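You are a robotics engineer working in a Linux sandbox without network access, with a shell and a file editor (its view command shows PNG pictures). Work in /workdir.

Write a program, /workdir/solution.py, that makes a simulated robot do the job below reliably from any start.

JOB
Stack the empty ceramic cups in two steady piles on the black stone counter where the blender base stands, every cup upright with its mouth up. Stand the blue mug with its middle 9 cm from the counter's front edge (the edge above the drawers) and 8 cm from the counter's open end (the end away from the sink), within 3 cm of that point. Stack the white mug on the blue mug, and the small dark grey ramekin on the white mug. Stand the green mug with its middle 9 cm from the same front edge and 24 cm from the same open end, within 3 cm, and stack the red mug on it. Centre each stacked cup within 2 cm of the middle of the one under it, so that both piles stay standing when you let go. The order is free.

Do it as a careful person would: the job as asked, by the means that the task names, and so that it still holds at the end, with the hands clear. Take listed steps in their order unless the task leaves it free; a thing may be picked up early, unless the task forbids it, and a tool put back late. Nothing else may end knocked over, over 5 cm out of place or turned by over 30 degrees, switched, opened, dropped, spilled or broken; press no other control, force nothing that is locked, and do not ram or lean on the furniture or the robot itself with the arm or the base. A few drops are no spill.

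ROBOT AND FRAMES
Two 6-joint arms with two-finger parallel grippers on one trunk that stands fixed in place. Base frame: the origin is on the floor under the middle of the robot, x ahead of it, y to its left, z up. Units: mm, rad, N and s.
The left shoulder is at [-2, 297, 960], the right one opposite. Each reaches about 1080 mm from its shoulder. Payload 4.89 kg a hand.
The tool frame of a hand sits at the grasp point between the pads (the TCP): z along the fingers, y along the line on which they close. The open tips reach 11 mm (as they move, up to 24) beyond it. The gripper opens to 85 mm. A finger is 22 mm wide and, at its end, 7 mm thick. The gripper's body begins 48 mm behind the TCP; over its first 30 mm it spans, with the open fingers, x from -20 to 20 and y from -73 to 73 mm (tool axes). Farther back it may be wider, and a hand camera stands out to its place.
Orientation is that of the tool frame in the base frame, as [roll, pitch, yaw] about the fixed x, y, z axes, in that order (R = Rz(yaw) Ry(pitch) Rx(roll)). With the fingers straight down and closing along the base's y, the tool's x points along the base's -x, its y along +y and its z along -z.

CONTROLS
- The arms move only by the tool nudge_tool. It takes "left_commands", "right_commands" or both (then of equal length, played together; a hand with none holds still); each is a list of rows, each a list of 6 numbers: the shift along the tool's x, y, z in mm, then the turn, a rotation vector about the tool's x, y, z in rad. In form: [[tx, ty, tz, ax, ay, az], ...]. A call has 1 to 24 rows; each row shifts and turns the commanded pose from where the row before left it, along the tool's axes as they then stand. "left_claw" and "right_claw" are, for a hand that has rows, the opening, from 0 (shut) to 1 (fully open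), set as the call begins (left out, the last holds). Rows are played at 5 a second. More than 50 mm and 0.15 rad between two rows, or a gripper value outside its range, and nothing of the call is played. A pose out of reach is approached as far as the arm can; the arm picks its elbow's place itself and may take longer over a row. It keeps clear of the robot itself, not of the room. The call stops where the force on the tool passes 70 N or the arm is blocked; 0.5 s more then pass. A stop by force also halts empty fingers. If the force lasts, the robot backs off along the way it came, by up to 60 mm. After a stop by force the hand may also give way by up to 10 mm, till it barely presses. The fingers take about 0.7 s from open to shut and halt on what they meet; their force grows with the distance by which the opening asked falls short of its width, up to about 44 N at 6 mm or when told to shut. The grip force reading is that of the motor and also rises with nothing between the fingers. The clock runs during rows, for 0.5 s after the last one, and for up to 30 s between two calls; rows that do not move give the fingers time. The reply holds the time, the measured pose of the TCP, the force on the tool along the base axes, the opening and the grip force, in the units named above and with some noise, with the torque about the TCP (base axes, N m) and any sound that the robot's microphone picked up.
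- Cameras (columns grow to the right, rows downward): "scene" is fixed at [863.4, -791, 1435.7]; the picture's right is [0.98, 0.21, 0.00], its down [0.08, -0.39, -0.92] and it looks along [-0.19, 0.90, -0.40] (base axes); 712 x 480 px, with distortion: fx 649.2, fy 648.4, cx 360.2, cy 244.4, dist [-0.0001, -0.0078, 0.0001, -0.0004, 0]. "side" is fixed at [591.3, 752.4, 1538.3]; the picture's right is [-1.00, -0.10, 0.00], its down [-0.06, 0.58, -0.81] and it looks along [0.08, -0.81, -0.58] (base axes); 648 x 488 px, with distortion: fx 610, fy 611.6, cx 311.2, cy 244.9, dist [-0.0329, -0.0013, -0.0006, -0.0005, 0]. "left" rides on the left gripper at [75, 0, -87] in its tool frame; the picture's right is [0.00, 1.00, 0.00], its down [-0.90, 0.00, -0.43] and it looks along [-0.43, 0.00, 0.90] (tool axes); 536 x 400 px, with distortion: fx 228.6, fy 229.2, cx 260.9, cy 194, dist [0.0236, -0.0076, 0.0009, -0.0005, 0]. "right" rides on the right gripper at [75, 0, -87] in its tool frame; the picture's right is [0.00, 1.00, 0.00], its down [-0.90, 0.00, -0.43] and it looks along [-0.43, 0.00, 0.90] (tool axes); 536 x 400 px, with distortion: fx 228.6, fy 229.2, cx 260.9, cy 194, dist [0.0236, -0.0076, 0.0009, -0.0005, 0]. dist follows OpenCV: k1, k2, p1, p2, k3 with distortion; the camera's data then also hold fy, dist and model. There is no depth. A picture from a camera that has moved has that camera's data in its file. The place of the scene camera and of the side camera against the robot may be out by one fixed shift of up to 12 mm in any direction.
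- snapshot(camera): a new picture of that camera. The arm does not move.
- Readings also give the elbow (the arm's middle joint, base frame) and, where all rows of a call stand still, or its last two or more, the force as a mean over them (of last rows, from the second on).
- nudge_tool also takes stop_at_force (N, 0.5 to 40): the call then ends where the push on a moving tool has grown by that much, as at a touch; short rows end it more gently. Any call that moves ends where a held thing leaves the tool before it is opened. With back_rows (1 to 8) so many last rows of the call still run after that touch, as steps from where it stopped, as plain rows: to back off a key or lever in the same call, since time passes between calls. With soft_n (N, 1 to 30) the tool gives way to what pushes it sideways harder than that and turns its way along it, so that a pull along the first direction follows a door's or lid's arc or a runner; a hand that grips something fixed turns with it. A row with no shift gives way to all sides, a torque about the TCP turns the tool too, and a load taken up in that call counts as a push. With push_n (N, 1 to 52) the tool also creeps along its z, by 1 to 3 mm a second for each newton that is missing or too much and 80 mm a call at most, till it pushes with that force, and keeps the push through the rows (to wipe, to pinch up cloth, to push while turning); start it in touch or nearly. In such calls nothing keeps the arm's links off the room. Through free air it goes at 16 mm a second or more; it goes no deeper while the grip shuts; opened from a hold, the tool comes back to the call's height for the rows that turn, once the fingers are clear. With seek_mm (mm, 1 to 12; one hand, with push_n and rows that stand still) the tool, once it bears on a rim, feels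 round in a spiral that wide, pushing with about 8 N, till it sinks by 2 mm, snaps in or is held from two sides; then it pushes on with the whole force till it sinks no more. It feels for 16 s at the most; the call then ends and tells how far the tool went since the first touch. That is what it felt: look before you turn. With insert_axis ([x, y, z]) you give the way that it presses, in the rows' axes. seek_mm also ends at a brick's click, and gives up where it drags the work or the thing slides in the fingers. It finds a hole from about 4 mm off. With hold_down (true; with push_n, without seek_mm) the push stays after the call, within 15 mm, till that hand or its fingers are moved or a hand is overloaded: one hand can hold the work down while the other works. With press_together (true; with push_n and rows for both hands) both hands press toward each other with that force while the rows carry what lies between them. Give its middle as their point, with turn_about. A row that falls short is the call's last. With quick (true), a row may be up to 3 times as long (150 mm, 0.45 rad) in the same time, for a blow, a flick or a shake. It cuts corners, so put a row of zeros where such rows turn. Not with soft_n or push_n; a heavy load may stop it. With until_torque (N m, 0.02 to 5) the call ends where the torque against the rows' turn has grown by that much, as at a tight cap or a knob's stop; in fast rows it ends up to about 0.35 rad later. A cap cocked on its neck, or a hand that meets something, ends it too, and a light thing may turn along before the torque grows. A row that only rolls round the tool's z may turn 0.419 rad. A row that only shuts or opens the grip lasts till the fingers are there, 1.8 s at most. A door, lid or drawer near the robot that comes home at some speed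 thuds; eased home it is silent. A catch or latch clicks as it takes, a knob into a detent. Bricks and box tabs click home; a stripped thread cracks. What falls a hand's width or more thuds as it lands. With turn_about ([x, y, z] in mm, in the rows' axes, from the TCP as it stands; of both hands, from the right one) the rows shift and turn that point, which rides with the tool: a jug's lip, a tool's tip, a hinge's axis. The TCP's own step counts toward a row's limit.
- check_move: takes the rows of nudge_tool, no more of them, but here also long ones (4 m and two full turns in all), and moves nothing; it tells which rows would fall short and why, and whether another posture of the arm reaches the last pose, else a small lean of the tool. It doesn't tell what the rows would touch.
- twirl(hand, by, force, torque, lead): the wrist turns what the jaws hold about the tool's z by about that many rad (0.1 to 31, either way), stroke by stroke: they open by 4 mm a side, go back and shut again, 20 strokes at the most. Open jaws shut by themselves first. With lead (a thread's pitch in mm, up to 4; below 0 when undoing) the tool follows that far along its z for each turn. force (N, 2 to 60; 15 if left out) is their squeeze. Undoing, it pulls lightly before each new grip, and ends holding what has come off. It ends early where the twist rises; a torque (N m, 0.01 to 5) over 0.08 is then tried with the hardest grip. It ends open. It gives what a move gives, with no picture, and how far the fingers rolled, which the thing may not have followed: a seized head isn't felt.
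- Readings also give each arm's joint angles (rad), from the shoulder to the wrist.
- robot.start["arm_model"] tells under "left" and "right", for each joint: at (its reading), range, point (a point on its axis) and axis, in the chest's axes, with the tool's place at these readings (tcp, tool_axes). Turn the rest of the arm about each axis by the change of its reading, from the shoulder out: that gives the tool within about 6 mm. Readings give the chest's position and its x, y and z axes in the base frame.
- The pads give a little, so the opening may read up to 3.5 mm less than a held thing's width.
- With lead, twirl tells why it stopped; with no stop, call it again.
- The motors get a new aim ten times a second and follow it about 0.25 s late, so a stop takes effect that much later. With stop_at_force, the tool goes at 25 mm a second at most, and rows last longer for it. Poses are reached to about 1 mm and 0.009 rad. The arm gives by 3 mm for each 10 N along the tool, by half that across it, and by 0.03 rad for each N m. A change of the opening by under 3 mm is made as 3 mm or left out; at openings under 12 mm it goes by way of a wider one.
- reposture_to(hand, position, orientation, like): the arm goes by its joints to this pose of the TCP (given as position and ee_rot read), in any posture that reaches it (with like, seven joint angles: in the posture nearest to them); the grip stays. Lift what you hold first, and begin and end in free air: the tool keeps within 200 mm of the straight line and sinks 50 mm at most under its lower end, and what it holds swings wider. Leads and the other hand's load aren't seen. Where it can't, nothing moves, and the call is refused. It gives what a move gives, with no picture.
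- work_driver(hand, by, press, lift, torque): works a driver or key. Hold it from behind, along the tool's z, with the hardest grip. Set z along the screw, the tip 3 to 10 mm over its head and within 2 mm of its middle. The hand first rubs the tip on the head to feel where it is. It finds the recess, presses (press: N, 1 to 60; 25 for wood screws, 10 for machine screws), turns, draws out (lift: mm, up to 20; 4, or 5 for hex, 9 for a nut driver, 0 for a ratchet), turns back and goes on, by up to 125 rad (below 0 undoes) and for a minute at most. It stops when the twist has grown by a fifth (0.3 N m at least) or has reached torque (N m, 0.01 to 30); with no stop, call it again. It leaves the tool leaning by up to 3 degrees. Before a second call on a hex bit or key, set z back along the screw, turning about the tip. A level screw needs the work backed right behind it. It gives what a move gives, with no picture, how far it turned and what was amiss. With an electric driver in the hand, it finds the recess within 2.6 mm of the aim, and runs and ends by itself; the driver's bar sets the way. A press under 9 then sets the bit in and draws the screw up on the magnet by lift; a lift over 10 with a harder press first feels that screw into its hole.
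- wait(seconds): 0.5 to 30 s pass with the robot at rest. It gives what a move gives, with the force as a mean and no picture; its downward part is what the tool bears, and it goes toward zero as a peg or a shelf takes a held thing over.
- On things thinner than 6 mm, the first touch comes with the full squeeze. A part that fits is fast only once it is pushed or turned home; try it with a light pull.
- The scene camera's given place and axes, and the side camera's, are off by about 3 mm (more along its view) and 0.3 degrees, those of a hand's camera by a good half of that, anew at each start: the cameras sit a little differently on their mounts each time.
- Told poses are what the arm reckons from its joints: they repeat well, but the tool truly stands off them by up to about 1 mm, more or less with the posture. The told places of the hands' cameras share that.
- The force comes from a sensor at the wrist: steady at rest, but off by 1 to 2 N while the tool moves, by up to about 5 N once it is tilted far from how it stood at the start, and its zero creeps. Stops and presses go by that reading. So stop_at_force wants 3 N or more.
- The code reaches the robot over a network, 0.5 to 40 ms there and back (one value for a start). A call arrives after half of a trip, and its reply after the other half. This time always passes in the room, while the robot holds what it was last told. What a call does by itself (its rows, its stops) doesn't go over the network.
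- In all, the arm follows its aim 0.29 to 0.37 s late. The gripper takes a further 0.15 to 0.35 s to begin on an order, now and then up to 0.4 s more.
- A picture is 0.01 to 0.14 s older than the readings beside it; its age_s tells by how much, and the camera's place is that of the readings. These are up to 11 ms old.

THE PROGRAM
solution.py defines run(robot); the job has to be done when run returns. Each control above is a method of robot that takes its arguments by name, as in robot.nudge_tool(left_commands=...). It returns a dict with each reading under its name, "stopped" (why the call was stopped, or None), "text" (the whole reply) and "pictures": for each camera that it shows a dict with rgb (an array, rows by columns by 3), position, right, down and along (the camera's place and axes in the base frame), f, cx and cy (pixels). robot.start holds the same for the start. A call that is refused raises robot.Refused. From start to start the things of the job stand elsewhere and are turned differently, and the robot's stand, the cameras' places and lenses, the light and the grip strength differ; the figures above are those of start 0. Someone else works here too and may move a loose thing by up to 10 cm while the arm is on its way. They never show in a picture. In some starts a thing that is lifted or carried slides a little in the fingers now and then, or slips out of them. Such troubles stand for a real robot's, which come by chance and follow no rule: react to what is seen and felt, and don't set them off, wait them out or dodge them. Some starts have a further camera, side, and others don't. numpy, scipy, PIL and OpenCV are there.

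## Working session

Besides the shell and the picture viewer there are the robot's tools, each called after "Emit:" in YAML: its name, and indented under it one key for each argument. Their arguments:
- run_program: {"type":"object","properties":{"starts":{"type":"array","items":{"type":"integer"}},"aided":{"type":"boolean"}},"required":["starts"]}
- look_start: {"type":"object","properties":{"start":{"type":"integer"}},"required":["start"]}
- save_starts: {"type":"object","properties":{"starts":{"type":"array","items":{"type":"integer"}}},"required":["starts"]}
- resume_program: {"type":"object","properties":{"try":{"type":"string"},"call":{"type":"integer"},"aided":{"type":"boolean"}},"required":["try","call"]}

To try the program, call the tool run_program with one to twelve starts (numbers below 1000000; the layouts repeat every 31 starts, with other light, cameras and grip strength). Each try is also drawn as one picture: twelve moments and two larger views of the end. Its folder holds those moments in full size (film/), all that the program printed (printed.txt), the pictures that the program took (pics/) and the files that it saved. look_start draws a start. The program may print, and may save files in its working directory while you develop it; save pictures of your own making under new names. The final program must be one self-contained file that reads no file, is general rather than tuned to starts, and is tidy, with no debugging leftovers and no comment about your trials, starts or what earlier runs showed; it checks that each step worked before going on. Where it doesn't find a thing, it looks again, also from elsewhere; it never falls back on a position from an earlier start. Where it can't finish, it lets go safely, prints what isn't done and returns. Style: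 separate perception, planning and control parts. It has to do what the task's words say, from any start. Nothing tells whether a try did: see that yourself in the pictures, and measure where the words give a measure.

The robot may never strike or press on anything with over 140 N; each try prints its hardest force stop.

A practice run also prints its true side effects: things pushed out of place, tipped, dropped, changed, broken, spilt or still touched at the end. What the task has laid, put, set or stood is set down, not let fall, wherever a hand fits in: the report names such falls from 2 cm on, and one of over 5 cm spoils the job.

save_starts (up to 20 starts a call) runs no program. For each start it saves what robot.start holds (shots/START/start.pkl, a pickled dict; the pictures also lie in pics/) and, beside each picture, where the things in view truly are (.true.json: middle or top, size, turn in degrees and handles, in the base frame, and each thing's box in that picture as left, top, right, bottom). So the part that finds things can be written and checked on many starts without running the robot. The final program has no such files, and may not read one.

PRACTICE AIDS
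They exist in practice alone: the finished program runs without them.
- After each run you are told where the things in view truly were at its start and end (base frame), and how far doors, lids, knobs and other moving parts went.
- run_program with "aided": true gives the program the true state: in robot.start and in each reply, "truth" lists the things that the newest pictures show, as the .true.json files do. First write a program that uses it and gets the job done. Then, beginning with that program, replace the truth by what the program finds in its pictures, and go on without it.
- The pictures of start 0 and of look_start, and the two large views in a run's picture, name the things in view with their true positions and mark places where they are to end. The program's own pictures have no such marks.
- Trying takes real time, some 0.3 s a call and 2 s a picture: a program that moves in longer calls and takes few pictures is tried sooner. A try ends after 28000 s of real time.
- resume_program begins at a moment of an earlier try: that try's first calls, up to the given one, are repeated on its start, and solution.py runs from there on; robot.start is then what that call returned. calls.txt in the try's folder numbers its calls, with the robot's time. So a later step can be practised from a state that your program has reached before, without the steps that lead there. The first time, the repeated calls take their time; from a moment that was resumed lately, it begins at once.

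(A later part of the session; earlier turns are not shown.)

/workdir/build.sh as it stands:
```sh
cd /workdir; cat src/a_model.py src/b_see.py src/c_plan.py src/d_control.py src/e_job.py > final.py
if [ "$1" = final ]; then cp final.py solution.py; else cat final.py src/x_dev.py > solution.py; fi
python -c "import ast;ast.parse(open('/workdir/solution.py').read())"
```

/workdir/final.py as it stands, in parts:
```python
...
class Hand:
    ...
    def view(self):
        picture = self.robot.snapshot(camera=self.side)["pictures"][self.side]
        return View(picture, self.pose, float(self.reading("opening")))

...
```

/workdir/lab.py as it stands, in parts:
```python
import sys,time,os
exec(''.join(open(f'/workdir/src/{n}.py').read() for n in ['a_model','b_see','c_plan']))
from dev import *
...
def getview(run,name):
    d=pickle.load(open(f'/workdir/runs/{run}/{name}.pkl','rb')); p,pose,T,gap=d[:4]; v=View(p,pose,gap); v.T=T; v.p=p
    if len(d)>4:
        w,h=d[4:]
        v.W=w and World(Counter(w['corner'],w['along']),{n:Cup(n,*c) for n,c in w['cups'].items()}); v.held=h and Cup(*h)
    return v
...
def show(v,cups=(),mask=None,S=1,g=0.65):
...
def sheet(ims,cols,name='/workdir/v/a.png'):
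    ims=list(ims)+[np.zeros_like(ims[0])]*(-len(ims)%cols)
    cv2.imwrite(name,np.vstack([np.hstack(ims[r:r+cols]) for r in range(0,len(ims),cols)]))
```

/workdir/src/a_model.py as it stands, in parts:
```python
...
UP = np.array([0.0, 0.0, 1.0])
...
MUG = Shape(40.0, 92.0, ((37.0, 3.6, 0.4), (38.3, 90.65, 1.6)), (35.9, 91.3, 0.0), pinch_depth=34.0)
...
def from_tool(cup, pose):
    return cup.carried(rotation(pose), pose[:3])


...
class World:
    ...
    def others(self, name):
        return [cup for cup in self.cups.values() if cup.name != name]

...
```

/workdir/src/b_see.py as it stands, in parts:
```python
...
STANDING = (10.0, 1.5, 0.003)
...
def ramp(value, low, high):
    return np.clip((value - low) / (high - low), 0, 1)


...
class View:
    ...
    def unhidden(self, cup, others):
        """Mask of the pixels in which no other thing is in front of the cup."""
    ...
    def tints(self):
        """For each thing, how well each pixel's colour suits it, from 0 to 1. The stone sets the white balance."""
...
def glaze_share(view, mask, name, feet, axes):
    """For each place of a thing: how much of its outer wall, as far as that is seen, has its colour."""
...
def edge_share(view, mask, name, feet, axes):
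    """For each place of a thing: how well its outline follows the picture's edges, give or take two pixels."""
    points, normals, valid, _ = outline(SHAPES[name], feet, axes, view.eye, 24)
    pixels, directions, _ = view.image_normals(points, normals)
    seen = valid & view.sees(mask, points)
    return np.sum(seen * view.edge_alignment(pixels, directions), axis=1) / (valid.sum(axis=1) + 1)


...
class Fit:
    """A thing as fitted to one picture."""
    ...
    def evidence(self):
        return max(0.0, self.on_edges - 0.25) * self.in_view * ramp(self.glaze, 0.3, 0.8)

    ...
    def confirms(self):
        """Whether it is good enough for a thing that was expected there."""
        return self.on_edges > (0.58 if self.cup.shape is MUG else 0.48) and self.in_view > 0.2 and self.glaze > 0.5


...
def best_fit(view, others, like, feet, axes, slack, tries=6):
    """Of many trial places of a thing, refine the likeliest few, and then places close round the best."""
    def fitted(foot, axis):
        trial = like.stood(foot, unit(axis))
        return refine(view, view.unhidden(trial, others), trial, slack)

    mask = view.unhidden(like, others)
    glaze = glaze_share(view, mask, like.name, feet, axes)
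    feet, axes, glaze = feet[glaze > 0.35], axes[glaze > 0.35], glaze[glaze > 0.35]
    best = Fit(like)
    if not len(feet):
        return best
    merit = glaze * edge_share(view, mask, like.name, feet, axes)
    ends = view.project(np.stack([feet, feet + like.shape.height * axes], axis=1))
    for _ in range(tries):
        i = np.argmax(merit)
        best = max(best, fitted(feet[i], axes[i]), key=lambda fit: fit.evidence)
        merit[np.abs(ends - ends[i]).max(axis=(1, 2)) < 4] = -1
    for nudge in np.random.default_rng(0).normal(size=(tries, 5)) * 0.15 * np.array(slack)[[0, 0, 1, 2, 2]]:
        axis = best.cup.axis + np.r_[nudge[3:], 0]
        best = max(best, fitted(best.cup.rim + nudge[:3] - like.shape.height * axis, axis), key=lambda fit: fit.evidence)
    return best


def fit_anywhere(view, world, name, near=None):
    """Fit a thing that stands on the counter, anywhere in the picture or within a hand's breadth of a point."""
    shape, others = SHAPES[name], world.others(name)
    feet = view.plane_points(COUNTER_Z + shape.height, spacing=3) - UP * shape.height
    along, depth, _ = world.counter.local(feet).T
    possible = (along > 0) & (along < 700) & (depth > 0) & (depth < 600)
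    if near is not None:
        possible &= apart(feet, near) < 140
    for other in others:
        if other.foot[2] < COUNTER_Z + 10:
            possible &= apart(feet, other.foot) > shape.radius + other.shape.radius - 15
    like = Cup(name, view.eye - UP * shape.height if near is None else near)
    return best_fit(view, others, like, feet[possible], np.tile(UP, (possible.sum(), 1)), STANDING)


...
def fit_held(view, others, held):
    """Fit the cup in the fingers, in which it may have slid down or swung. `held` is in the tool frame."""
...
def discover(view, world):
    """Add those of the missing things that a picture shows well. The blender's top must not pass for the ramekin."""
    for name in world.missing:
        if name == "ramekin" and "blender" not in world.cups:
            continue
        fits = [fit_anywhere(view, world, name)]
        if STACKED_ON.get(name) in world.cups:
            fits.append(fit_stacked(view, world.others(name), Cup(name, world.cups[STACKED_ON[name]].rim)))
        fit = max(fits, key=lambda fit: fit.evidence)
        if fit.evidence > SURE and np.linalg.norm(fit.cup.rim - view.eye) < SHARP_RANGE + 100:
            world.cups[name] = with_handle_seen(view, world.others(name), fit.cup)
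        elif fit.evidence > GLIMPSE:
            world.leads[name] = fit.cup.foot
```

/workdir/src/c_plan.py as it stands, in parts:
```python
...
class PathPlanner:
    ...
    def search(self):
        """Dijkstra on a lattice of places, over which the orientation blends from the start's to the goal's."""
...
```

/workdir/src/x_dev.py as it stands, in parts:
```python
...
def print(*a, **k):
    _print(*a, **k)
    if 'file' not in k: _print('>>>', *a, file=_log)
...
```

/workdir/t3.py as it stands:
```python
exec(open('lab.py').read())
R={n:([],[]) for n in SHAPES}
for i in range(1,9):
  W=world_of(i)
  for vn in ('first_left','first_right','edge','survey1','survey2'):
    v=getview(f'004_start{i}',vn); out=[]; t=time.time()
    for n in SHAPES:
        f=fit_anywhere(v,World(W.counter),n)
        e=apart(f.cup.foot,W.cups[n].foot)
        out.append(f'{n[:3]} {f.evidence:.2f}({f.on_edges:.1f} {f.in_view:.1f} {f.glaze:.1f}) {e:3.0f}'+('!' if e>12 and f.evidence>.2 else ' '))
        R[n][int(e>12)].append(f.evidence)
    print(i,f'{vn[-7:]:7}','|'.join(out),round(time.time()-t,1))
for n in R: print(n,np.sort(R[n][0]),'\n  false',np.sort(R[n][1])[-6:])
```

View /workdir/runs/007_start7/film.png

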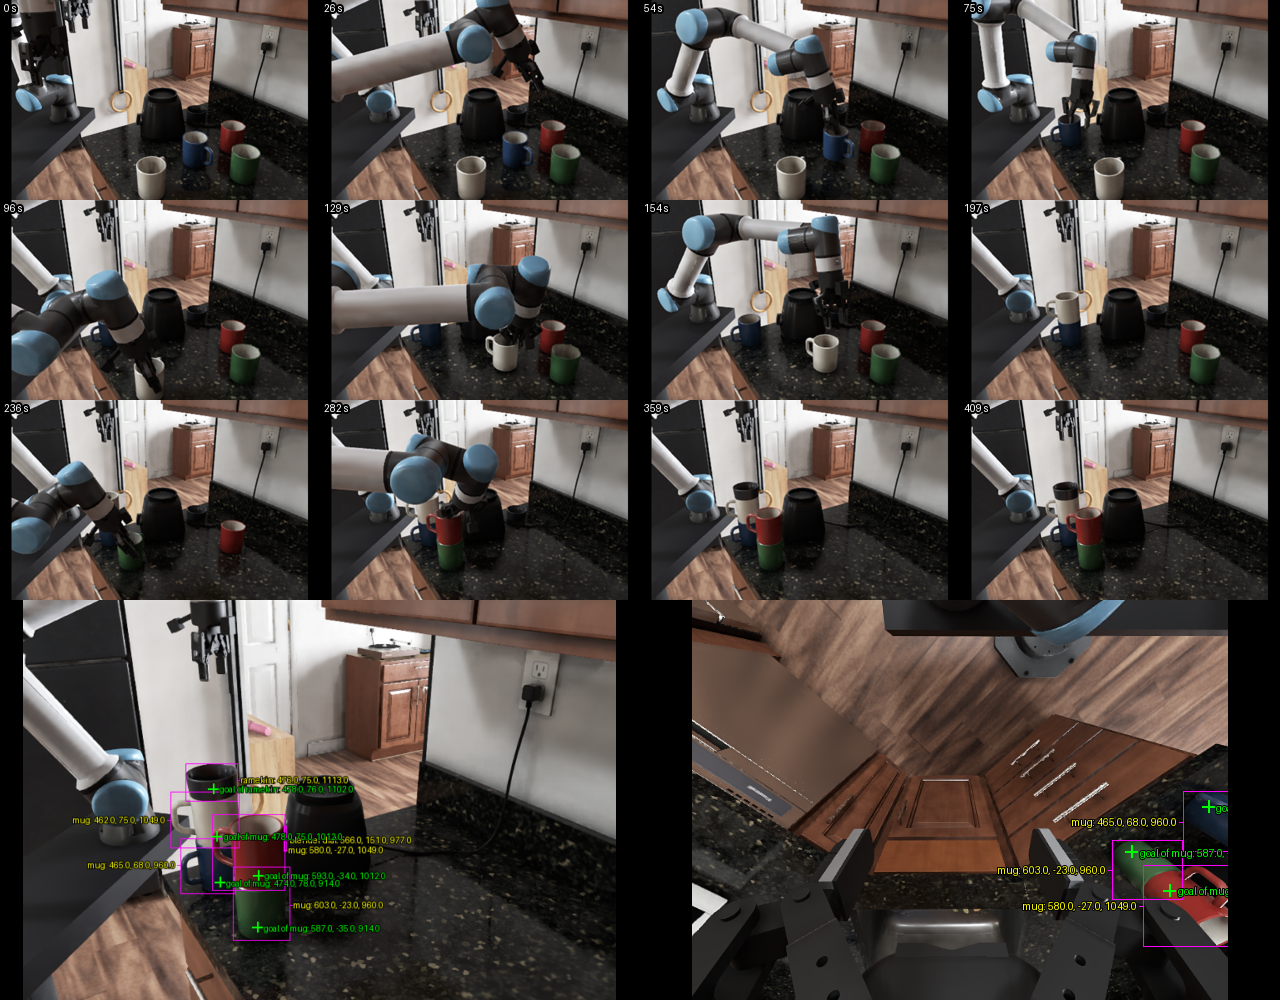

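```bash
cd /workdir && cat > t10.py <<'EOF'
exec(open('lab.py').read())
ims=[]
for n in (19,22,26,28):
    v=getview('007_start7',f'v{n:03}')
    ims.append(show(v,[from_tool(v.held,v.pose)] if v.held else []))
    ims.append(np.dstack([v.tints['white']*255]*3).astype(np.uint8))
sheet(ims,2)
EOF
python t10.py
cat > tab2.py <<'EOF'
import sys,re,glob,numpy as np,collections
R=collections.defaultdict(list)
for f in sorted(glob.glob(sys.argv[1]+'/log.txt')):
    for l in open(f):
        m=re.match(r'\s+(held|stacked|in_place|anywhere)\s+(\w+)\s*([\d.]+) \(([\d.]+) ([\d.]+) ([\d.]+)\)',l)
        if m: R[m[1],m[2]].append([float(x) for x in m.groups()[2:]])
for k in sorted(R):
    a=np.array(R[k])
    if k[0]=='in_place': a=a[a[:,2]>0.45]
    if k[0]!='anywhere' and len(a): print(k,len(a),'edges',np.percentile(a[:,1],[0,5,50]).round(2),'glaze',np.percentile(a[:,3],[0,5,50]).round(2))
EOF
python tab2.py 'runs/007_*'
```

```text
('held', 'blue') 16 edges [0.79 0.81 0.91] glaze [0.89 0.94 0.99]
('held', 'green') 16 edges [0.78 0.79 0.87] glaze [0.8  0.84 0.99]
('held', 'ramekin') 18 edges [0.64 0.66 0.68] glaze [0.76 0.77 0.99]
('held', 'red') 17 edges [0.84 0.85 0.88] glaze [0.92 0.93 0.99]
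('held', 'white') 22 edges [0.78 0.8  0.92] glaze [0.42 0.78 0.99]
('in_place', 'blender') 43 edges [0.45 0.52 0.66] glaze [0.73 0.83 0.94]
('in_place', 'blue') 50 edges [0.52 0.66 0.84] glaze [0.59 0.75 0.98]
('in_place', 'green') 40 edges [0.75 0.76 0.87] glaze [0.86 0.92 0.99]
('in_place', 'ramekin') 32 edges [0.44 0.51 0.73] glaze [0.8  0.81 0.99]
('in_place', 'red') 78 edges [0.63 0.75 0.87] glaze [0.81 0.95 0.99]
('in_place', 'white') 38 edges [0.73 0.73 0.87] glaze [0.7  0.81 0.99]
('stacked', 'ramekin') 8 edges [0.   0.   0.37] glaze [0.  0.  0.4]
('stacked', 'red') 8 edges [0.   0.   0.66] glaze [0.   0.   0.82]
('stacked', 'white') 4 edges [0.86 0.87 0.94] glaze [0.97 0.97 0.98]
```

View /workdir/v/a.png

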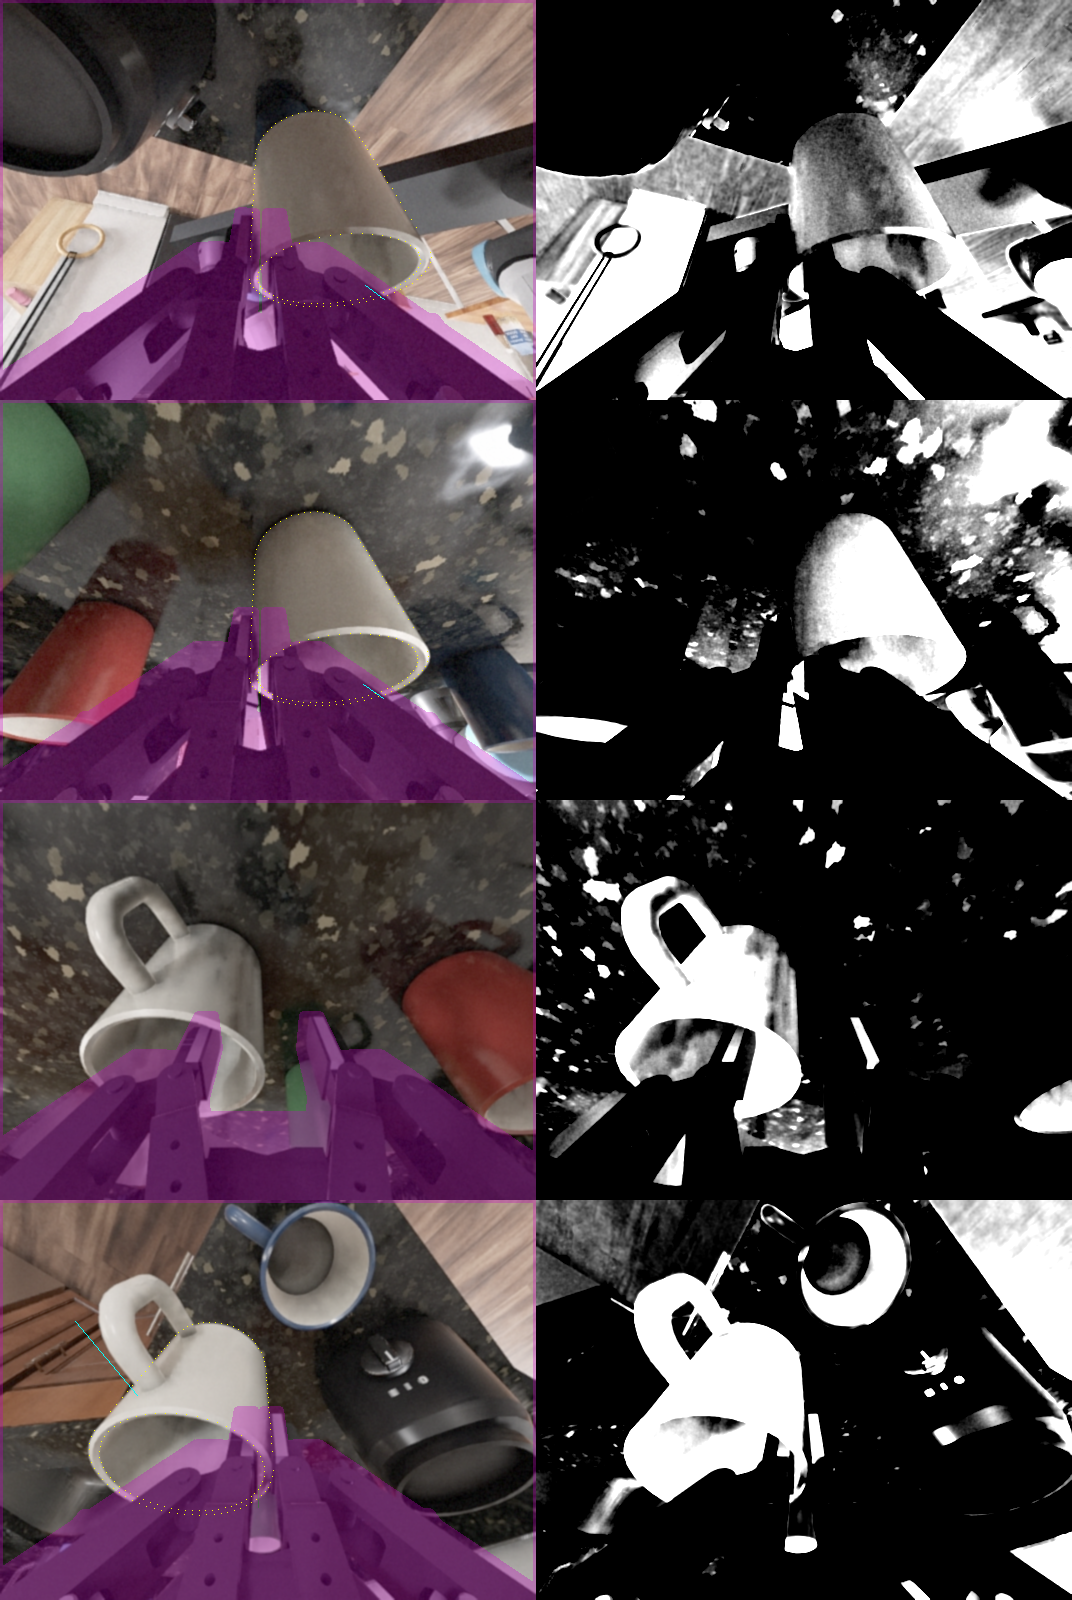

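```bash
cd /workdir && cat > ed.py <<'EOF'
def sub(path, old, new):
    path='/workdir/src/'+path+'.py'
    s=open(path).read()
    assert s.count(old)==1, (path, s.count(old), old)
    open(path,'w').write(s.replace(old,new))
def between(path, a, b, new):
    path='/workdir/src/'+path+'.py'
    s=open(path).read()
    i=s.index(a); j=s.index(b,i) if b else len(s)
    open(path,'w').write(s[:i]+new+s[j:])
EOF
python - <<'EOF'
from ed import *
sub('b_see','ramp(self.glaze, 0.3, 0.8)','ramp(self.glaze, 0.1, 0.8)')
sub('b_see','''        """Whether it is good enough for a thing that was expected there."""
        return self.on_edges > (0.58 if self.cup.shape is MUG else 0.48) and self.in_view > 0.2 and self.glaze > 0.5
''','''        """Whether it is good enough for a thing that was expected there. A clear outline makes up for odd light."""
        needed = (0.58 if self.cup.shape is MUG else 0.48) + 0.3 * max(0.0, 0.6 - self.glaze)
        return self.on_edges > needed and self.in_view > 0.2
''')
sub('b_see','''    mask = view.unhidden(like, others)
    glaze = glaze_share(view, mask, like.name, feet, axes)
    feet, axes, glaze = feet[glaze > 0.35], axes[glaze > 0.35], glaze[glaze > 0.35]
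    best = Fit(like)
    if not len(feet):
        return best
    merit = glaze * edge_share(view, mask, like.name, feet, axes)
''','''    best, mask = Fit(like), view.unhidden(like, others)
    if not len(feet):
        return best
    merit = (0.1 + glaze_share(view, mask, like.name, feet, axes)) * edge_share(view, mask, like.name, feet, axes)
''')
sub('b_see','''    return best_fit(view, others, like, feet[possible], np.tile(UP, (possible.sum(), 1)), STANDING)
''','''    axes = np.tile(UP, (len(feet), 1))
    possible &= glaze_share(view, view.unhidden(like, others), name, feet, axes) > 0.35
    return best_fit(view, others, like, feet[possible], axes[possible], STANDING)
''')
EOF
cat > t10.py <<'EOF'
exec(open('lab.py').read())
v=getview('007_start7','v019')
logs=np.log(v.image+6); light=logs.mean(2); stone,mid=np.percentile(light[v.clear>0],[25,50]); hue=logs-light[...,None]
wb=np.median(hue[(v.clear>0)&(light<=mid)],axis=0); print(stone,mid,wb)
for x,y in ((280,150),(320,150),(340,200),(300,200),(380,210)): print(light[y,x]-stone,(hue[y,x]-0.7*wb),np.ptp(hue[y,x]-0.7*wb))
t=time.time(); f=fit_held(v,v.W.others(None),v.held); print(f.evidence,f.confirms,time.time()-t)
EOF
python t10.py; python t3.py | tail -14
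```

```text
3.4684358835220337 4.20296049118042 [ 0.06 -0.01 -0.04]
0.6877115964889526 [ 0.1   0.   -0.11] 0.20696783
0.6103838682174683 [ 0.12  0.01 -0.14] 0.25809383
0.6159056425094604 [ 0.12 -0.   -0.12] 0.2396648
0.7124751806259155 [ 0.09  0.01 -0.1 ] 0.19047403
0.9065030813217163 [ 0.12 -0.   -0.12] 0.24466848
0.1383133049765163 True 0.6929545402526855
8 survey1 ble 0.27(0.5 1.0 1.0)   2 |whi 0.69(0.9 1.0 0.9)   1 |blu 0.51(0.8 1.0 1.0)   2 |gre 0.58(0.8 1.0 1.0)   1 |red 0.62(0.9 1.0 1.0)   1 |ram 0.30(0.5 1.0 0.8) 518! 5.7
8 survey2 ble 0.21(0.5 0.8 1.0)   3 |whi 0.06(0.4 0.6 0.8) 204 |blu 0.05(0.6 0.2 0.7) 281 |gre 0.05(0.6 0.2 0.7) 179 |red 0.45(0.9 0.7 1.0)   2 |ram 0.51(0.8 1.0 1.0)   1  4.2
blender [0.16 0.17 0.17 0.18 0.19 0.2  0.21 0.21 0.23 0.24 0.25 0.26 0.26 0.26 0.27 0.27 0.28 0.28 0.28 0.3  0.31 0.33 0.34 0.34 0.34 0.35 0.35 0.35 0.36 0.36 0.38] 
  false [0.01 0.02 0.02 0.03 0.03 0.2 ]
white [0.15 0.19 0.52 0.53 0.54 0.55 0.58 0.58 0.59 0.64 0.64 0.66 0.66 0.67 0.67 0.67 0.67 0.68 0.68 0.69 0.69 0.7  0.71 0.71 0.72 0.72] 
  false [0.1  0.1  0.11 0.11 0.11 0.12]
blue [0.21 0.33 0.36 0.39 0.41 0.43 0.44 0.47 0.48 0.48 0.5  0.5  0.5  0.51 0.51 0.51 0.52 0.52 0.52 0.53 0.53 0.53 0.54 0.54 0.55 0.56 0.57 0.61 0.61 0.64 0.64 0.65] 
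  false [0.04 0.04 0.05 0.05 0.05 0.05]
green [0.09 0.09 0.11 0.14 0.19 0.2  0.2  0.3  0.34 0.35 0.39 0.4  0.4  0.42 0.46 0.47 0.49 0.52 0.53 0.58 0.61 0.61] 
  false [0.07 0.09 0.09 0.1  0.1  0.1 ]
red [0.12 0.13 0.14 0.15 0.17 0.17 0.19 0.21 0.33 0.34 0.42 0.45 0.46 0.52 0.55 0.56 0.57 0.58 0.59 0.59 0.62 0.63 0.64] 
  false [0.1  0.1  0.1  0.1  0.12 0.12]
ramekin [0.13 0.28 0.4  0.42 0.43 0.44 0.45 0.47 0.47 0.51] 
  false [0.21 0.23 0.25 0.25 0.29 0.3 ]
```

```bash
cd /workdir && cat t9.py && python t9.py | tail -50
```

```text
exec(open('lab.py').read())
for i in range(1,9):
  W=world_of(i)
  for vn in ('first_left','first_right','edge','survey1','survey2','ramekin_hover','blue_hover','red_hover','green_over'):
    v=getview(f'004_start{i}',vn)
    M=World(W.counter,{n:c for n,c in W.cups.items() if n!='ramekin'})
    f=fit_anywhere(v,M,'ramekin'); e=apart(f.cup.foot,W.cups['ramekin'].foot)
    if f.evidence>.13:
        L=np.log(v.image.mean(2)+6); hp=np.abs(L-cv2.GaussianBlur(L,(0,0),2.0))
        P=np.vstack([f.cup.rim+r*spokes(UP,24) for r in (8,16,24)]); r=v.nearest(hp,v.project(P))
        P2=np.vstack([f.cup.foot+r*spokes(UP,48) for r in (75,90)]); r2=v.nearest(hp,v.project(P2))
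        print(i,f'{vn:14} {f.evidence:.2f} ({f.on_edges:.2f} {f.in_view:.1f} {f.glaze:.1f}) err {e:4.0f} dist {np.linalg.norm(v.eye-f.cup.rim):4.0f} rough {np.median(r):.3f} {np.median(r2):.3f}', W.counter.local(f.cup.foot)[:2].round(), '!' if e>12 else '')
1 first_left     0.28 (0.89 0.4 1.0) err    1 dist  597 rough 0.037 0.066 [ 73. 473.] 
1 survey1        0.14 (0.39 1.0 1.0) err  622 dist  423 rough 0.022 0.062 [553.  77.] !
1 survey2        0.47 (0.72 1.0 1.0) err    2 dist  345 rough 0.045 0.060 [ 74. 471.] 
1 ramekin_hover  0.53 (0.78 1.0 1.0) err    1 dist  174 rough 0.037 0.049 [ 73. 471.] 
2 survey2        0.43 (0.68 1.0 1.0) err    2 dist  353 rough 0.027 0.086 [ 75. 494.] 
2 ramekin_hover  0.53 (0.78 1.0 0.9) err    3 dist  171 rough 0.028 0.073 [ 75. 491.] 
3 survey2        0.47 (0.72 1.0 1.0) err    1 dist  339 rough 0.044 0.065 [ 59. 476.] 
3 ramekin_hover  0.55 (0.80 1.0 1.0) err    2 dist  172 rough 0.038 0.056 [ 58. 474.] 
4 survey1        0.13 (0.45 0.6 1.0) err    2 dist  650 rough 0.052 0.093 [ 71. 541.] 
4 survey2        0.45 (0.70 1.0 1.0) err    3 dist  379 rough 0.021 0.056 [ 70. 541.] 
4 ramekin_hover  0.42 (0.67 1.0 1.0) err    3 dist  175 rough 0.029 0.041 [ 70. 540.] 
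5 first_left     0.13 (0.50 0.5 1.0) err    3 dist  627 rough 0.059 0.059 [ 65. 492.] 
5 survey2        0.40 (0.65 1.0 1.0) err    3 dist  353 rough 0.029 0.058 [ 69. 491.] 
5 ramekin_hover  0.47 (0.72 1.0 0.9) err    1 dist  175 rough 0.023 0.049 [ 67. 490.] 
6 survey1        0.16 (0.50 0.6 1.0) err    2 dist  662 rough 0.073 0.081 [ 52. 548.] 
6 survey2        0.42 (0.67 1.0 1.0) err    3 dist  376 rough 0.025 0.067 [ 54. 548.] 
6 ramekin_hover  0.41 (0.66 1.0 1.0) err    2 dist  174 rough 0.015 0.044 [ 53. 550.] 
7 survey2        0.44 (0.69 1.0 1.0) err    4 dist  359 rough 0.041 0.070 [ 92. 487.] 
7 ramekin_hover  0.48 (0.73 1.0 0.9) err    3 dist  172 rough 0.026 0.044 [ 89. 485.] 
8 survey2        0.51 (0.76 1.0 1.0) err    1 dist  366 rough 0.033 0.067 [ 93. 497.] 
8 ramekin_hover  0.53 (0.78 1.0 0.9) err    1 dist  172 rough 0.034 0.047 [ 92. 496.] 
```

```bash
cd /workdir && python - <<'EOF'
from ed import *
sub('b_see','''    """Add those of the missing things that a picture shows well. The blender's top must not pass for the ramekin."""
    for name in world.missing:
        if name == "ramekin" and "blender" not in world.cups:
''','''    """Add those of the missing things that a picture shows well.

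    The ramekin comes last, since the dark inside of the blender base or of a mug can pass for it."""
    for name in world.missing:
        if name == "ramekin" and len(world.missing) > 1:
''')
EOF
sh build.sh
cat > summ.py <<'EOF'
import sys,re,glob
for d in sorted(glob.glob(sys.argv[1]),key=lambda s:(s.split('_start')[0],int(s.split('start')[-1]))):
    print('==',d); last=''
    for l in open(d+'/log.txt'):
        if l.startswith('  view'):
            last=l.split()[1]
            F=[float(x) for x in re.search(r'F \[(.*)\]',l)[1].split()]
            if max(abs(F[0]),abs(F[1]))>3.2: print('   v'+last,'sideways force',F)
        m=re.search(r'held\s+(\w+).*moved \[(.*)\]',l)
        if m:
            mv=[float(x) for x in m[2].split()]
            if max(abs(mv[0]),abs(mv[2]))>3.5 or abs(mv[1])>6.5 or '--' in l: print('   v'+last,l.strip()[:150])
        if l.startswith('>>>'): print('   v'+last,l.strip()[:200])
        if l.startswith('PUT') and float(l.split()[-1])>2.5: print('   v'+last,l.strip())
    print('   views',last,'puts',[l.split()[1] for l in open(d+'/log.txt') if l.startswith('PUT')],'touches',sum('as much as was asked' in l for l in open(d+'/log.txt')))
EOF
python summ.py 'runs/007_*'
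```

```text
== runs/007_start1
   v11 held     blue    0.34 (0.89 0.53 0.98) ok [341.6 247.9 938.4] lean 0.7 h1 moved [-4.2 -3.1  1.8]
   v19 held     white   0.38 (0.97 0.52 0.99) ok [402.3 114.  938.5] lean 1.6 h1 moved [-4.8 -2.3  1.1]
   v45 held     ramekin 0.22 (0.67 0.56 0.77) ok [ 186.6  141.5 1144.9] lean 8.5 h0 moved [-4.2 -0.6  2.9]
   v51 >>> Done: both piles stand.
   views 51 puts ['blue', 'white', 'green', 'red', 'ramekin'] touches 5
== runs/007_start2
   v8 >>> Setback: the blue cup has been moved.
   v45 held     ramekin 0.25 (0.66 0.61 1.00) ok [ 69.6 485.6 934.9] lean 5.2 h0 moved [2.  1.5 5.4]
   v46 held     ramekin 0.24 (0.68 0.59 0.76) ok [ 183.7  135.8 1148.8] lean 2.5 h0 moved [ 0.3  0.9 -6. ]
   v51 >>> Done: both piles stand.
   views 51 puts ['blue', 'white', 'green', 'red', 'ramekin'] touches 5
== runs/007_start7
   v19 held     white   0.07 (0.78 0.57 0.42) -- [ 128.7  104.6 1056.1] lean 0.6 h2 moved [-0.6 -0.1  1.1]
   v19 >>> Setback: the white cup is not seen in the fingers.
   v63 >>> Done: both piles stand.
   views 63 puts ['blue', 'white', 'white', 'green', 'red', 'ramekin'] touches 6
== runs/007_start8
   v49 >>> Done: both piles stand.
   views 49 puts ['blue', 'white', 'green', 'red', 'ramekin'] touches 5
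```

Emit:
run_program:
  starts: [3,4,5,6,9,10,11,12]

```text
start 3: the program ran to its end; ended at 380 s after 166 calls; force stops 0; side effects: none; picture: runs/008_start3/film.png
truly, at the start (base frame, mm): mug middle [745.0, -16.0, 960.0], turned 135.0 degrees; left counter top [686.0, 78.0, 914.0], turned -45.0 degrees; mug middle [663.0, -160.0, 960.0], turned 135.0 degrees; ramekin middle [697.0, 330.0, 932.0], turned -113.0 degrees; mug middle [903.0, -36.0, 960.0], turned -58.0 degrees; mug middle [882.0, 123.0, 960.0], turned 135.0 degrees; blender dial middle [530.0, 116.0, 977.0], turned to 0.0 degrees (shut 0.0, open 100.0); blender base middle [608.0, 156.0, 995.0], turned -63.0 degrees
truly, at the end (base frame, mm): mug middle [443.0, 31.0, 960.0], turned -3.0 degrees; left counter top [686.0, 78.0, 914.0], turned -45.0 degrees; mug middle [449.0, 32.0, 1049.0], turned 23.0 degrees; ramekin middle [443.0, 44.0, 1113.0], turned -114.0 degrees; mug middle [563.0, -49.0, 960.0], turned 143.0 degrees; mug middle [568.0, -54.0, 1049.0], turned 112.0 degrees; blender dial middle [530.0, 116.0, 977.0], turned to 0.0 degrees (shut 0.0, open 100.0)
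truly, parts that move: blender dial turns from 0 (shut) to 100 (open) degrees: 0 at the start, 0 to 0 on the way, 0 at the end; corner chest top drawer slides from 0 (shut) to 420 (open) mm: 0 at the start, 0 to 0 on the way, 0 at the end; corner chest second drawer slides from 0 (shut) to 420 (open) mm: 0 at the start, 0 to 0 on the way, 0 at the end; right gym ring turns from -40 (shut) to 40 (open) degrees: 0 at the start, 0 to 0 on the way, 0 at the end
Setback: the green cup is not seen under the red cup.
Done: both piles stand.

start 4: the program ran to its end; ended at 67 s after 24 calls; force stops 0; side effects: none; picture: runs/008_start4/film.png
truly, at the start (base frame, mm): mug middle [825.0, -37.0, 960.0], turned -111.0 degrees; left counter top [757.0, 78.0, 914.0], turned -45.0 degrees; mug middle [763.0, -178.0, 960.0], turned 135.0 degrees; ramekin middle [824.0, 368.0, 932.0], turned 16.0 degrees; mug middle [980.0, -84.0, 960.0], turned 33.0 degrees; mug middle [937.0, 81.0, 960.0], turned 135.0 degrees; blender dial middle [601.0, 116.0, 977.0], turned to 0.0 degrees (shut 0.0, open 100.0)
truly, at the end (base frame, mm): mug middle [771.0, -15.0, 960.0], turned -112.0 degrees; left counter top [757.0, 78.0, 914.0], turned -45.0 degrees; mug middle [763.0, -178.0, 960.0], turned 135.0 degrees; ramekin middle [824.0, 368.0, 932.0], turned 16.0 degrees; mug middle [980.0, -84.0, 960.0], turned 33.0 degrees; mug middle [937.0, 81.0, 960.0], turned 135.0 degrees; blender base middle [679.0, 156.0, 995.0], turned -63.0 degrees; blender base cord middle [948.0, 259.0, 1002.0]; blender dial middle [601.0, 116.0, 977.0], turned to 0.0 degrees (shut 0.0, open 100.0); corner chest top drawer middle [725.0, 23.0, 770.0], slid to 0.0 (shut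 0.0, open 420.0); blender base plug middle [1032.0, 285.0, 1238.0], turned -45.0 degrees
truly, parts that move: blender dial turns from 0 (shut) to 100 (open) degrees: 0 at the start, 0 to 0 on the way, 0 at the end; faucet spout turns from -70 (shut) to 70 (open) degrees: -42 at the start, -42 to -42 on the way, -42 at the end; right gym ring turns from -40 (shut) to 40 (open) degrees: 0 at the start, 0 to 0 on the way, 0 at the end; corner chest top drawer slides from 0 (shut) to 420 (open) mm: 0 at the start, 0 to 0 on the way, 0 at the end
Setback: the blue cup has been moved.
Stopping: the left arm was stopped: stopped in row 7 (left hand): the arm was blocked; the commanded pose is now the measured one.
Not done: these cups are not in their places: blue, white, green, red, ramekin

start 5: the program ran to its end; ended at 280 s after 129 calls; force stops 0; side effects: none; picture: runs/008_start5/film.png
truly, at the start (base frame, mm): mug middle [780.0, -52.0, 960.0], turned 135.0 degrees; left counter top [721.0, 42.0, 914.0], turned -45.0 degrees; mug middle [719.0, -210.0, 960.0], turned 135.0 degrees; ramekin middle [747.0, 298.0, 932.0], turned -163.0 degrees; mug middle [937.0, -86.0, 960.0], turned 95.0 degrees; mug middle [914.0, 68.0, 960.0], turned 135.0 degrees; blender dial middle [566.0, 81.0, 977.0], turned to 0.0 degrees (shut 0.0, open 100.0); blender base middle [643.0, 120.0, 995.0], turned -63.0 degrees
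truly, at the end (base frame, mm): mug middle [490.0, 21.0, 960.0], turned 129.0 degrees; left counter top [721.0, 42.0, 914.0], turned -45.0 degrees; mug middle [489.0, 21.0, 1049.0], turned 131.0 degrees; ramekin middle [479.0, 10.0, 1113.0], turned -165.0 degrees; mug middle [605.0, -95.0, 960.0], turned 119.0 degrees; mug middle [602.0, -92.0, 1049.0], turned 132.0 degrees
truly, parts that move: blender dial turns from 0 (shut) to 100 (open) degrees: 0 at the start, 0 to 0 on the way, 0 at the end; faucet spout turns from -70 (shut) to 70 (open) degrees: -42 at the start, -42 to -42 on the way, -42 at the end; corner chest top drawer slides from 0 (shut) to 420 (open) mm: 0 at the start, 0 to 0 on the way, 0 at the end; corner chest second drawer slides from 0 (shut) to 420 (open) mm: 0 at the start, 0 to 0 on the way, 0 at the end; right gym ring turns from -40 (shut) to 40 (open) degrees: 0 at the start, 0 to 0 on the way, 0 at the end
Setback: the ramekin cup has been moved.
Done: both piles stand.

start 6: the program ran to its end; ended at 277 s after 131 calls; force stops 0; side effects: none; picture: runs/008_start6/film.png
truly, at the start (base frame, mm): mug middle [745.0, -16.0, 960.0], turned 135.0 degrees; left counter top [686.0, 78.0, 914.0], turned -45.0 degrees; mug middle [675.0, -144.0, 960.0], turned 135.0 degrees; ramekin middle [743.0, 388.0, 932.0], turned 152.0 degrees; mug middle [894.0, -56.0, 960.0], turned 56.0 degrees; mug middle [867.0, 105.0, 960.0], turned 135.0 degrees; blender dial middle [530.0, 116.0, 977.0], turned to 0.0 degrees (shut 0.0, open 100.0); blender base middle [608.0, 156.0, 995.0], turned -63.0 degrees
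truly, at the end (base frame, mm): mug middle [453.0, 57.0, 960.0], turned 131.0 degrees; left counter top [686.0, 78.0, 914.0], turned -45.0 degrees; mug middle [452.0, 57.0, 1049.0], turned 135.0 degrees; ramekin middle [443.0, 46.0, 1113.0], turned 149.0 degrees; mug middle [571.0, -61.0, 960.0], turned 112.0 degrees; mug middle [566.0, -56.0, 1049.0], turned 139.0 degrees
truly, parts that move: blender dial turns from 0 (shut) to 100 (open) degrees: 0 at the start, 0 to 0 on the way, 0 at the end; faucet spout turns from -70 (shut) to 70 (open) degrees: -42 at the start, -42 to -42 on the way, -42 at the end; corner chest top drawer slides from 0 (shut) to 420 (open) mm: 0 at the start, 0 to 0 on the way, 0 at the end; corner chest second drawer slides from 0 (shut) to 420 (open) mm: 0 at the start, 0 to 0 on the way, 0 at the end; right gym ring turns from -40 (shut) to 40 (open) degrees: 0 at the start, 0 to 0 on the way, 0 at the end
Setback: the white cup has been moved.
Done: both piles stand.

start 9: the program ran to its end; ended at 293 s after 138 calls; force stops 0; side effects: none; picture: runs/008_start9/film.png
truly, at the start (base frame, mm): mug middle [815.0, -16.0, 960.0], turned 135.0 degrees; left counter top [757.0, 78.0, 914.0], turned -45.0 degrees; mug middle [749.0, -142.0, 960.0], turned 135.0 degrees; ramekin middle [747.0, 333.0, 932.0], turned -55.0 degrees; mug middle [983.0, -30.0, 960.0], turned 169.0 degrees; mug middle [931.0, 91.0, 960.0], turned 135.0 degrees; blender dial middle [601.0, 116.0, 977.0], turned to 0.0 degrees (shut 0.0, open 100.0); blender base middle [679.0, 156.0, 995.0], turned -63.0 degrees
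truly, at the end (base frame, mm): mug middle [522.0, 61.0, 960.0], turned 137.0 degrees; left counter top [757.0, 78.0, 914.0], turned -45.0 degrees; mug middle [522.0, 61.0, 1049.0], turned 139.0 degrees; ramekin middle [513.0, 48.0, 1113.0], turned -55.0 degrees; mug middle [607.0, -60.0, 960.0], turned -105.0 degrees; mug middle [622.0, -47.0, 1049.0], turned 172.0 degrees
truly, parts that move: blender dial turns from 0 (shut) to 100 (open) degrees: 0 at the start, 0 to 0 on the way, 0 at the end; corner chest top drawer slides from 0 (shut) to 420 (open) mm: 0 at the start, 0 to 0 on the way, 0 at the end; faucet spout turns from -70 (shut) to 70 (open) degrees: -42 at the start, -42 to -42 on the way, -42 at the end; corner chest second drawer slides from 0 (shut) to 420 (open) mm: 0 at the start, 0 to 0 on the way, 0 at the end; right gym ring turns from -40 (shut) to 40 (open) degrees: 0 at the start, 0 to 0 on the way, 0 at the end
Setback: the white cup has been moved.
Setback: there is less room at the red cup than it seemed.
Done: both piles stand.

start 10: the program ran to its end; ended at 367 s after 166 calls; force stops 0; side effects: none; picture: runs/008_start10/film.png
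truly, at the start (base frame, mm): mug middle [752.0, 5.0, 960.0], turned -18.0 degrees; left counter top [721.0, 113.0, 914.0], turned -45.0 degrees; mug middle [685.0, -135.0, 960.0], turned 135.0 degrees; ramekin middle [793.0, 413.0, 932.0], turned 50.0 degrees; mug middle [950.0, -9.0, 960.0], turned 135.0 degrees; mug middle [888.0, 133.0, 960.0], turned 135.0 degrees; blender dial middle [566.0, 151.0, 977.0], turned to 0.0 degrees (shut 0.0, open 100.0); blender base middle [643.0, 191.0, 995.0], turned -63.0 degrees
truly, at the end (base frame, mm): mug middle [486.0, 95.0, 960.0], turned 134.0 degrees; left counter top [721.0, 113.0, 914.0], turned -45.0 degrees; mug middle [486.0, 95.0, 1049.0], turned 135.0 degrees; ramekin middle [476.0, 83.0, 1113.0], turned 46.0 degrees; mug middle [601.0, -18.0, 960.0], turned 134.0 degrees; mug middle [603.0, -20.0, 1049.0], turned 126.0 degrees; blender dial middle [566.0, 151.0, 977.0], turned to 0.0 degrees (shut 0.0, open 100.0)
truly, parts that move: blender dial turns from 0 (shut) to 100 (open) degrees: 0 at the start, 0 to 0 on the way, 0 at the end; faucet spout turns from -70 (shut) to 70 (open) degrees: -42 at the start, -42 to -42 on the way, -42 at the end; corner chest top drawer slides from 0 (shut) to 420 (open) mm: 0 at the start, 0 to 0 on the way, 0 at the end; corner chest second drawer slides from 0 (shut) to 420 (open) mm: 0 at the start, 0 to 0 on the way, 0 at the end; right gym ring turns from -40 (shut) to 40 (open) degrees: 0 at the start, 0 to 0 on the way, 0 at the end
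Setback: the green cup is not seen under the red cup.
Done: both piles stand.

start 11: the program ran to its end; ended at 278 s after 128 calls; force stops 0; side effects: none; picture: runs/008_start11/film.png
truly, at the start (base frame, mm): mug middle [744.0, -69.0, 960.0], turned 170.0 degrees; left counter top [686.0, 7.0, 914.0], turned -45.0 degrees; mug middle [648.0, -243.0, 960.0], turned 135.0 degrees; ramekin middle [708.0, 258.0, 932.0], turned 34.0 degrees; mug middle [914.0, -115.0, 960.0], turned 135.0 degrees; mug middle [861.0, 31.0, 960.0], turned 135.0 degrees; blender dial middle [530.0, 45.0, 977.0], turned to 0.0 degrees (shut 0.0, open 100.0); blender base middle [608.0, 85.0, 995.0], turned -63.0 degrees
truly, at the end (base frame, mm): mug middle [446.0, -8.0, 960.0], turned 165.0 degrees; left counter top [686.0, 7.0, 914.0], turned -45.0 degrees; mug middle [452.0, -11.0, 1049.0], turned 139.0 degrees; ramekin middle [444.0, -22.0, 1113.0], turned 36.0 degrees; mug middle [567.0, -125.0, 960.0], turned 137.0 degrees; mug middle [567.0, -124.0, 1049.0], turned 139.0 degrees
truly, parts that move: blender dial turns from 0 (shut) to 100 (open) degrees: 0 at the start, 0 to 0 on the way, 0 at the end; faucet spout turns from -70 (shut) to 70 (open) degrees: -42 at the start, -42 to -42 on the way, -42 at the end; corner chest top drawer slides from 0 (shut) to 420 (open) mm: 0 at the start, 0 to 0 on the way, 0 at the end; corner chest second drawer slides from 0 (shut) to 420 (open) mm: 0 at the start, 0 to 0 on the way, 0 at the end; right gym ring turns from -40 (shut) to 40 (open) degrees: 0 at the start, 0 to 0 on the way, 0 at the end
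Setback: the white cup has been moved.
Done: both piles stand.

start 12: the program ran to its end; ended at 279 s after 131 calls; force stops 0; side effects: none; picture: runs/008_start12/film.png
truly, at the start (base frame, mm): mug middle [745.0, -50.0, 960.0], turned 41.0 degrees; left counter top [686.0, 78.0, 914.0], turned -45.0 degrees; mug middle [692.0, -157.0, 960.0], turned 135.0 degrees; ramekin middle [725.0, 359.0, 932.0], turned -141.0 degrees; mug middle [914.0, -44.0, 960.0], turned 135.0 degrees; mug middle [875.0, 113.0, 960.0], turned 135.0 degrees; blender dial middle [530.0, 116.0, 977.0], turned to 0.0 degrees (shut 0.0, open 100.0); blender base middle [608.0, 156.0, 995.0], turned -63.0 degrees
truly, at the end (base frame, mm): mug middle [452.0, 56.0, 960.0], turned 141.0 degrees; left counter top [686.0, 78.0, 914.0], turned -45.0 degrees; mug middle [453.0, 54.0, 1049.0], turned 133.0 degrees; ramekin middle [443.0, 44.0, 1113.0], turned -135.0 degrees; mug middle [567.0, -57.0, 960.0], turned 130.0 degrees; mug middle [566.0, -56.0, 1049.0], turned 133.0 degrees; blender dial middle [530.0, 116.0, 977.0], turned to 0.0 degrees (shut 0.0, open 100.0)
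truly, parts that move: blender dial turns from 0 (shut) to 100 (open) degrees: 0 at the start, 0 to 0 on the way, 0 at the end; faucet spout turns from -70 (shut) to 70 (open) degrees: -42 at the start, -42 to -42 on the way, -42 at the end; corner chest top drawer slides from 0 (shut) to 420 (open) mm: 0 at the start, 0 to 0 on the way, 0 at the end; corner chest second drawer slides from 0 (shut) to 420 (open) mm: 0 at the start, 0 to 0 on the way, 0 at the end; right gym ring turns from -40 (shut) to 40 (open) degrees: 0 at the start, 0 to 0 on the way, 0 at the end
Done: both piles stand.
```

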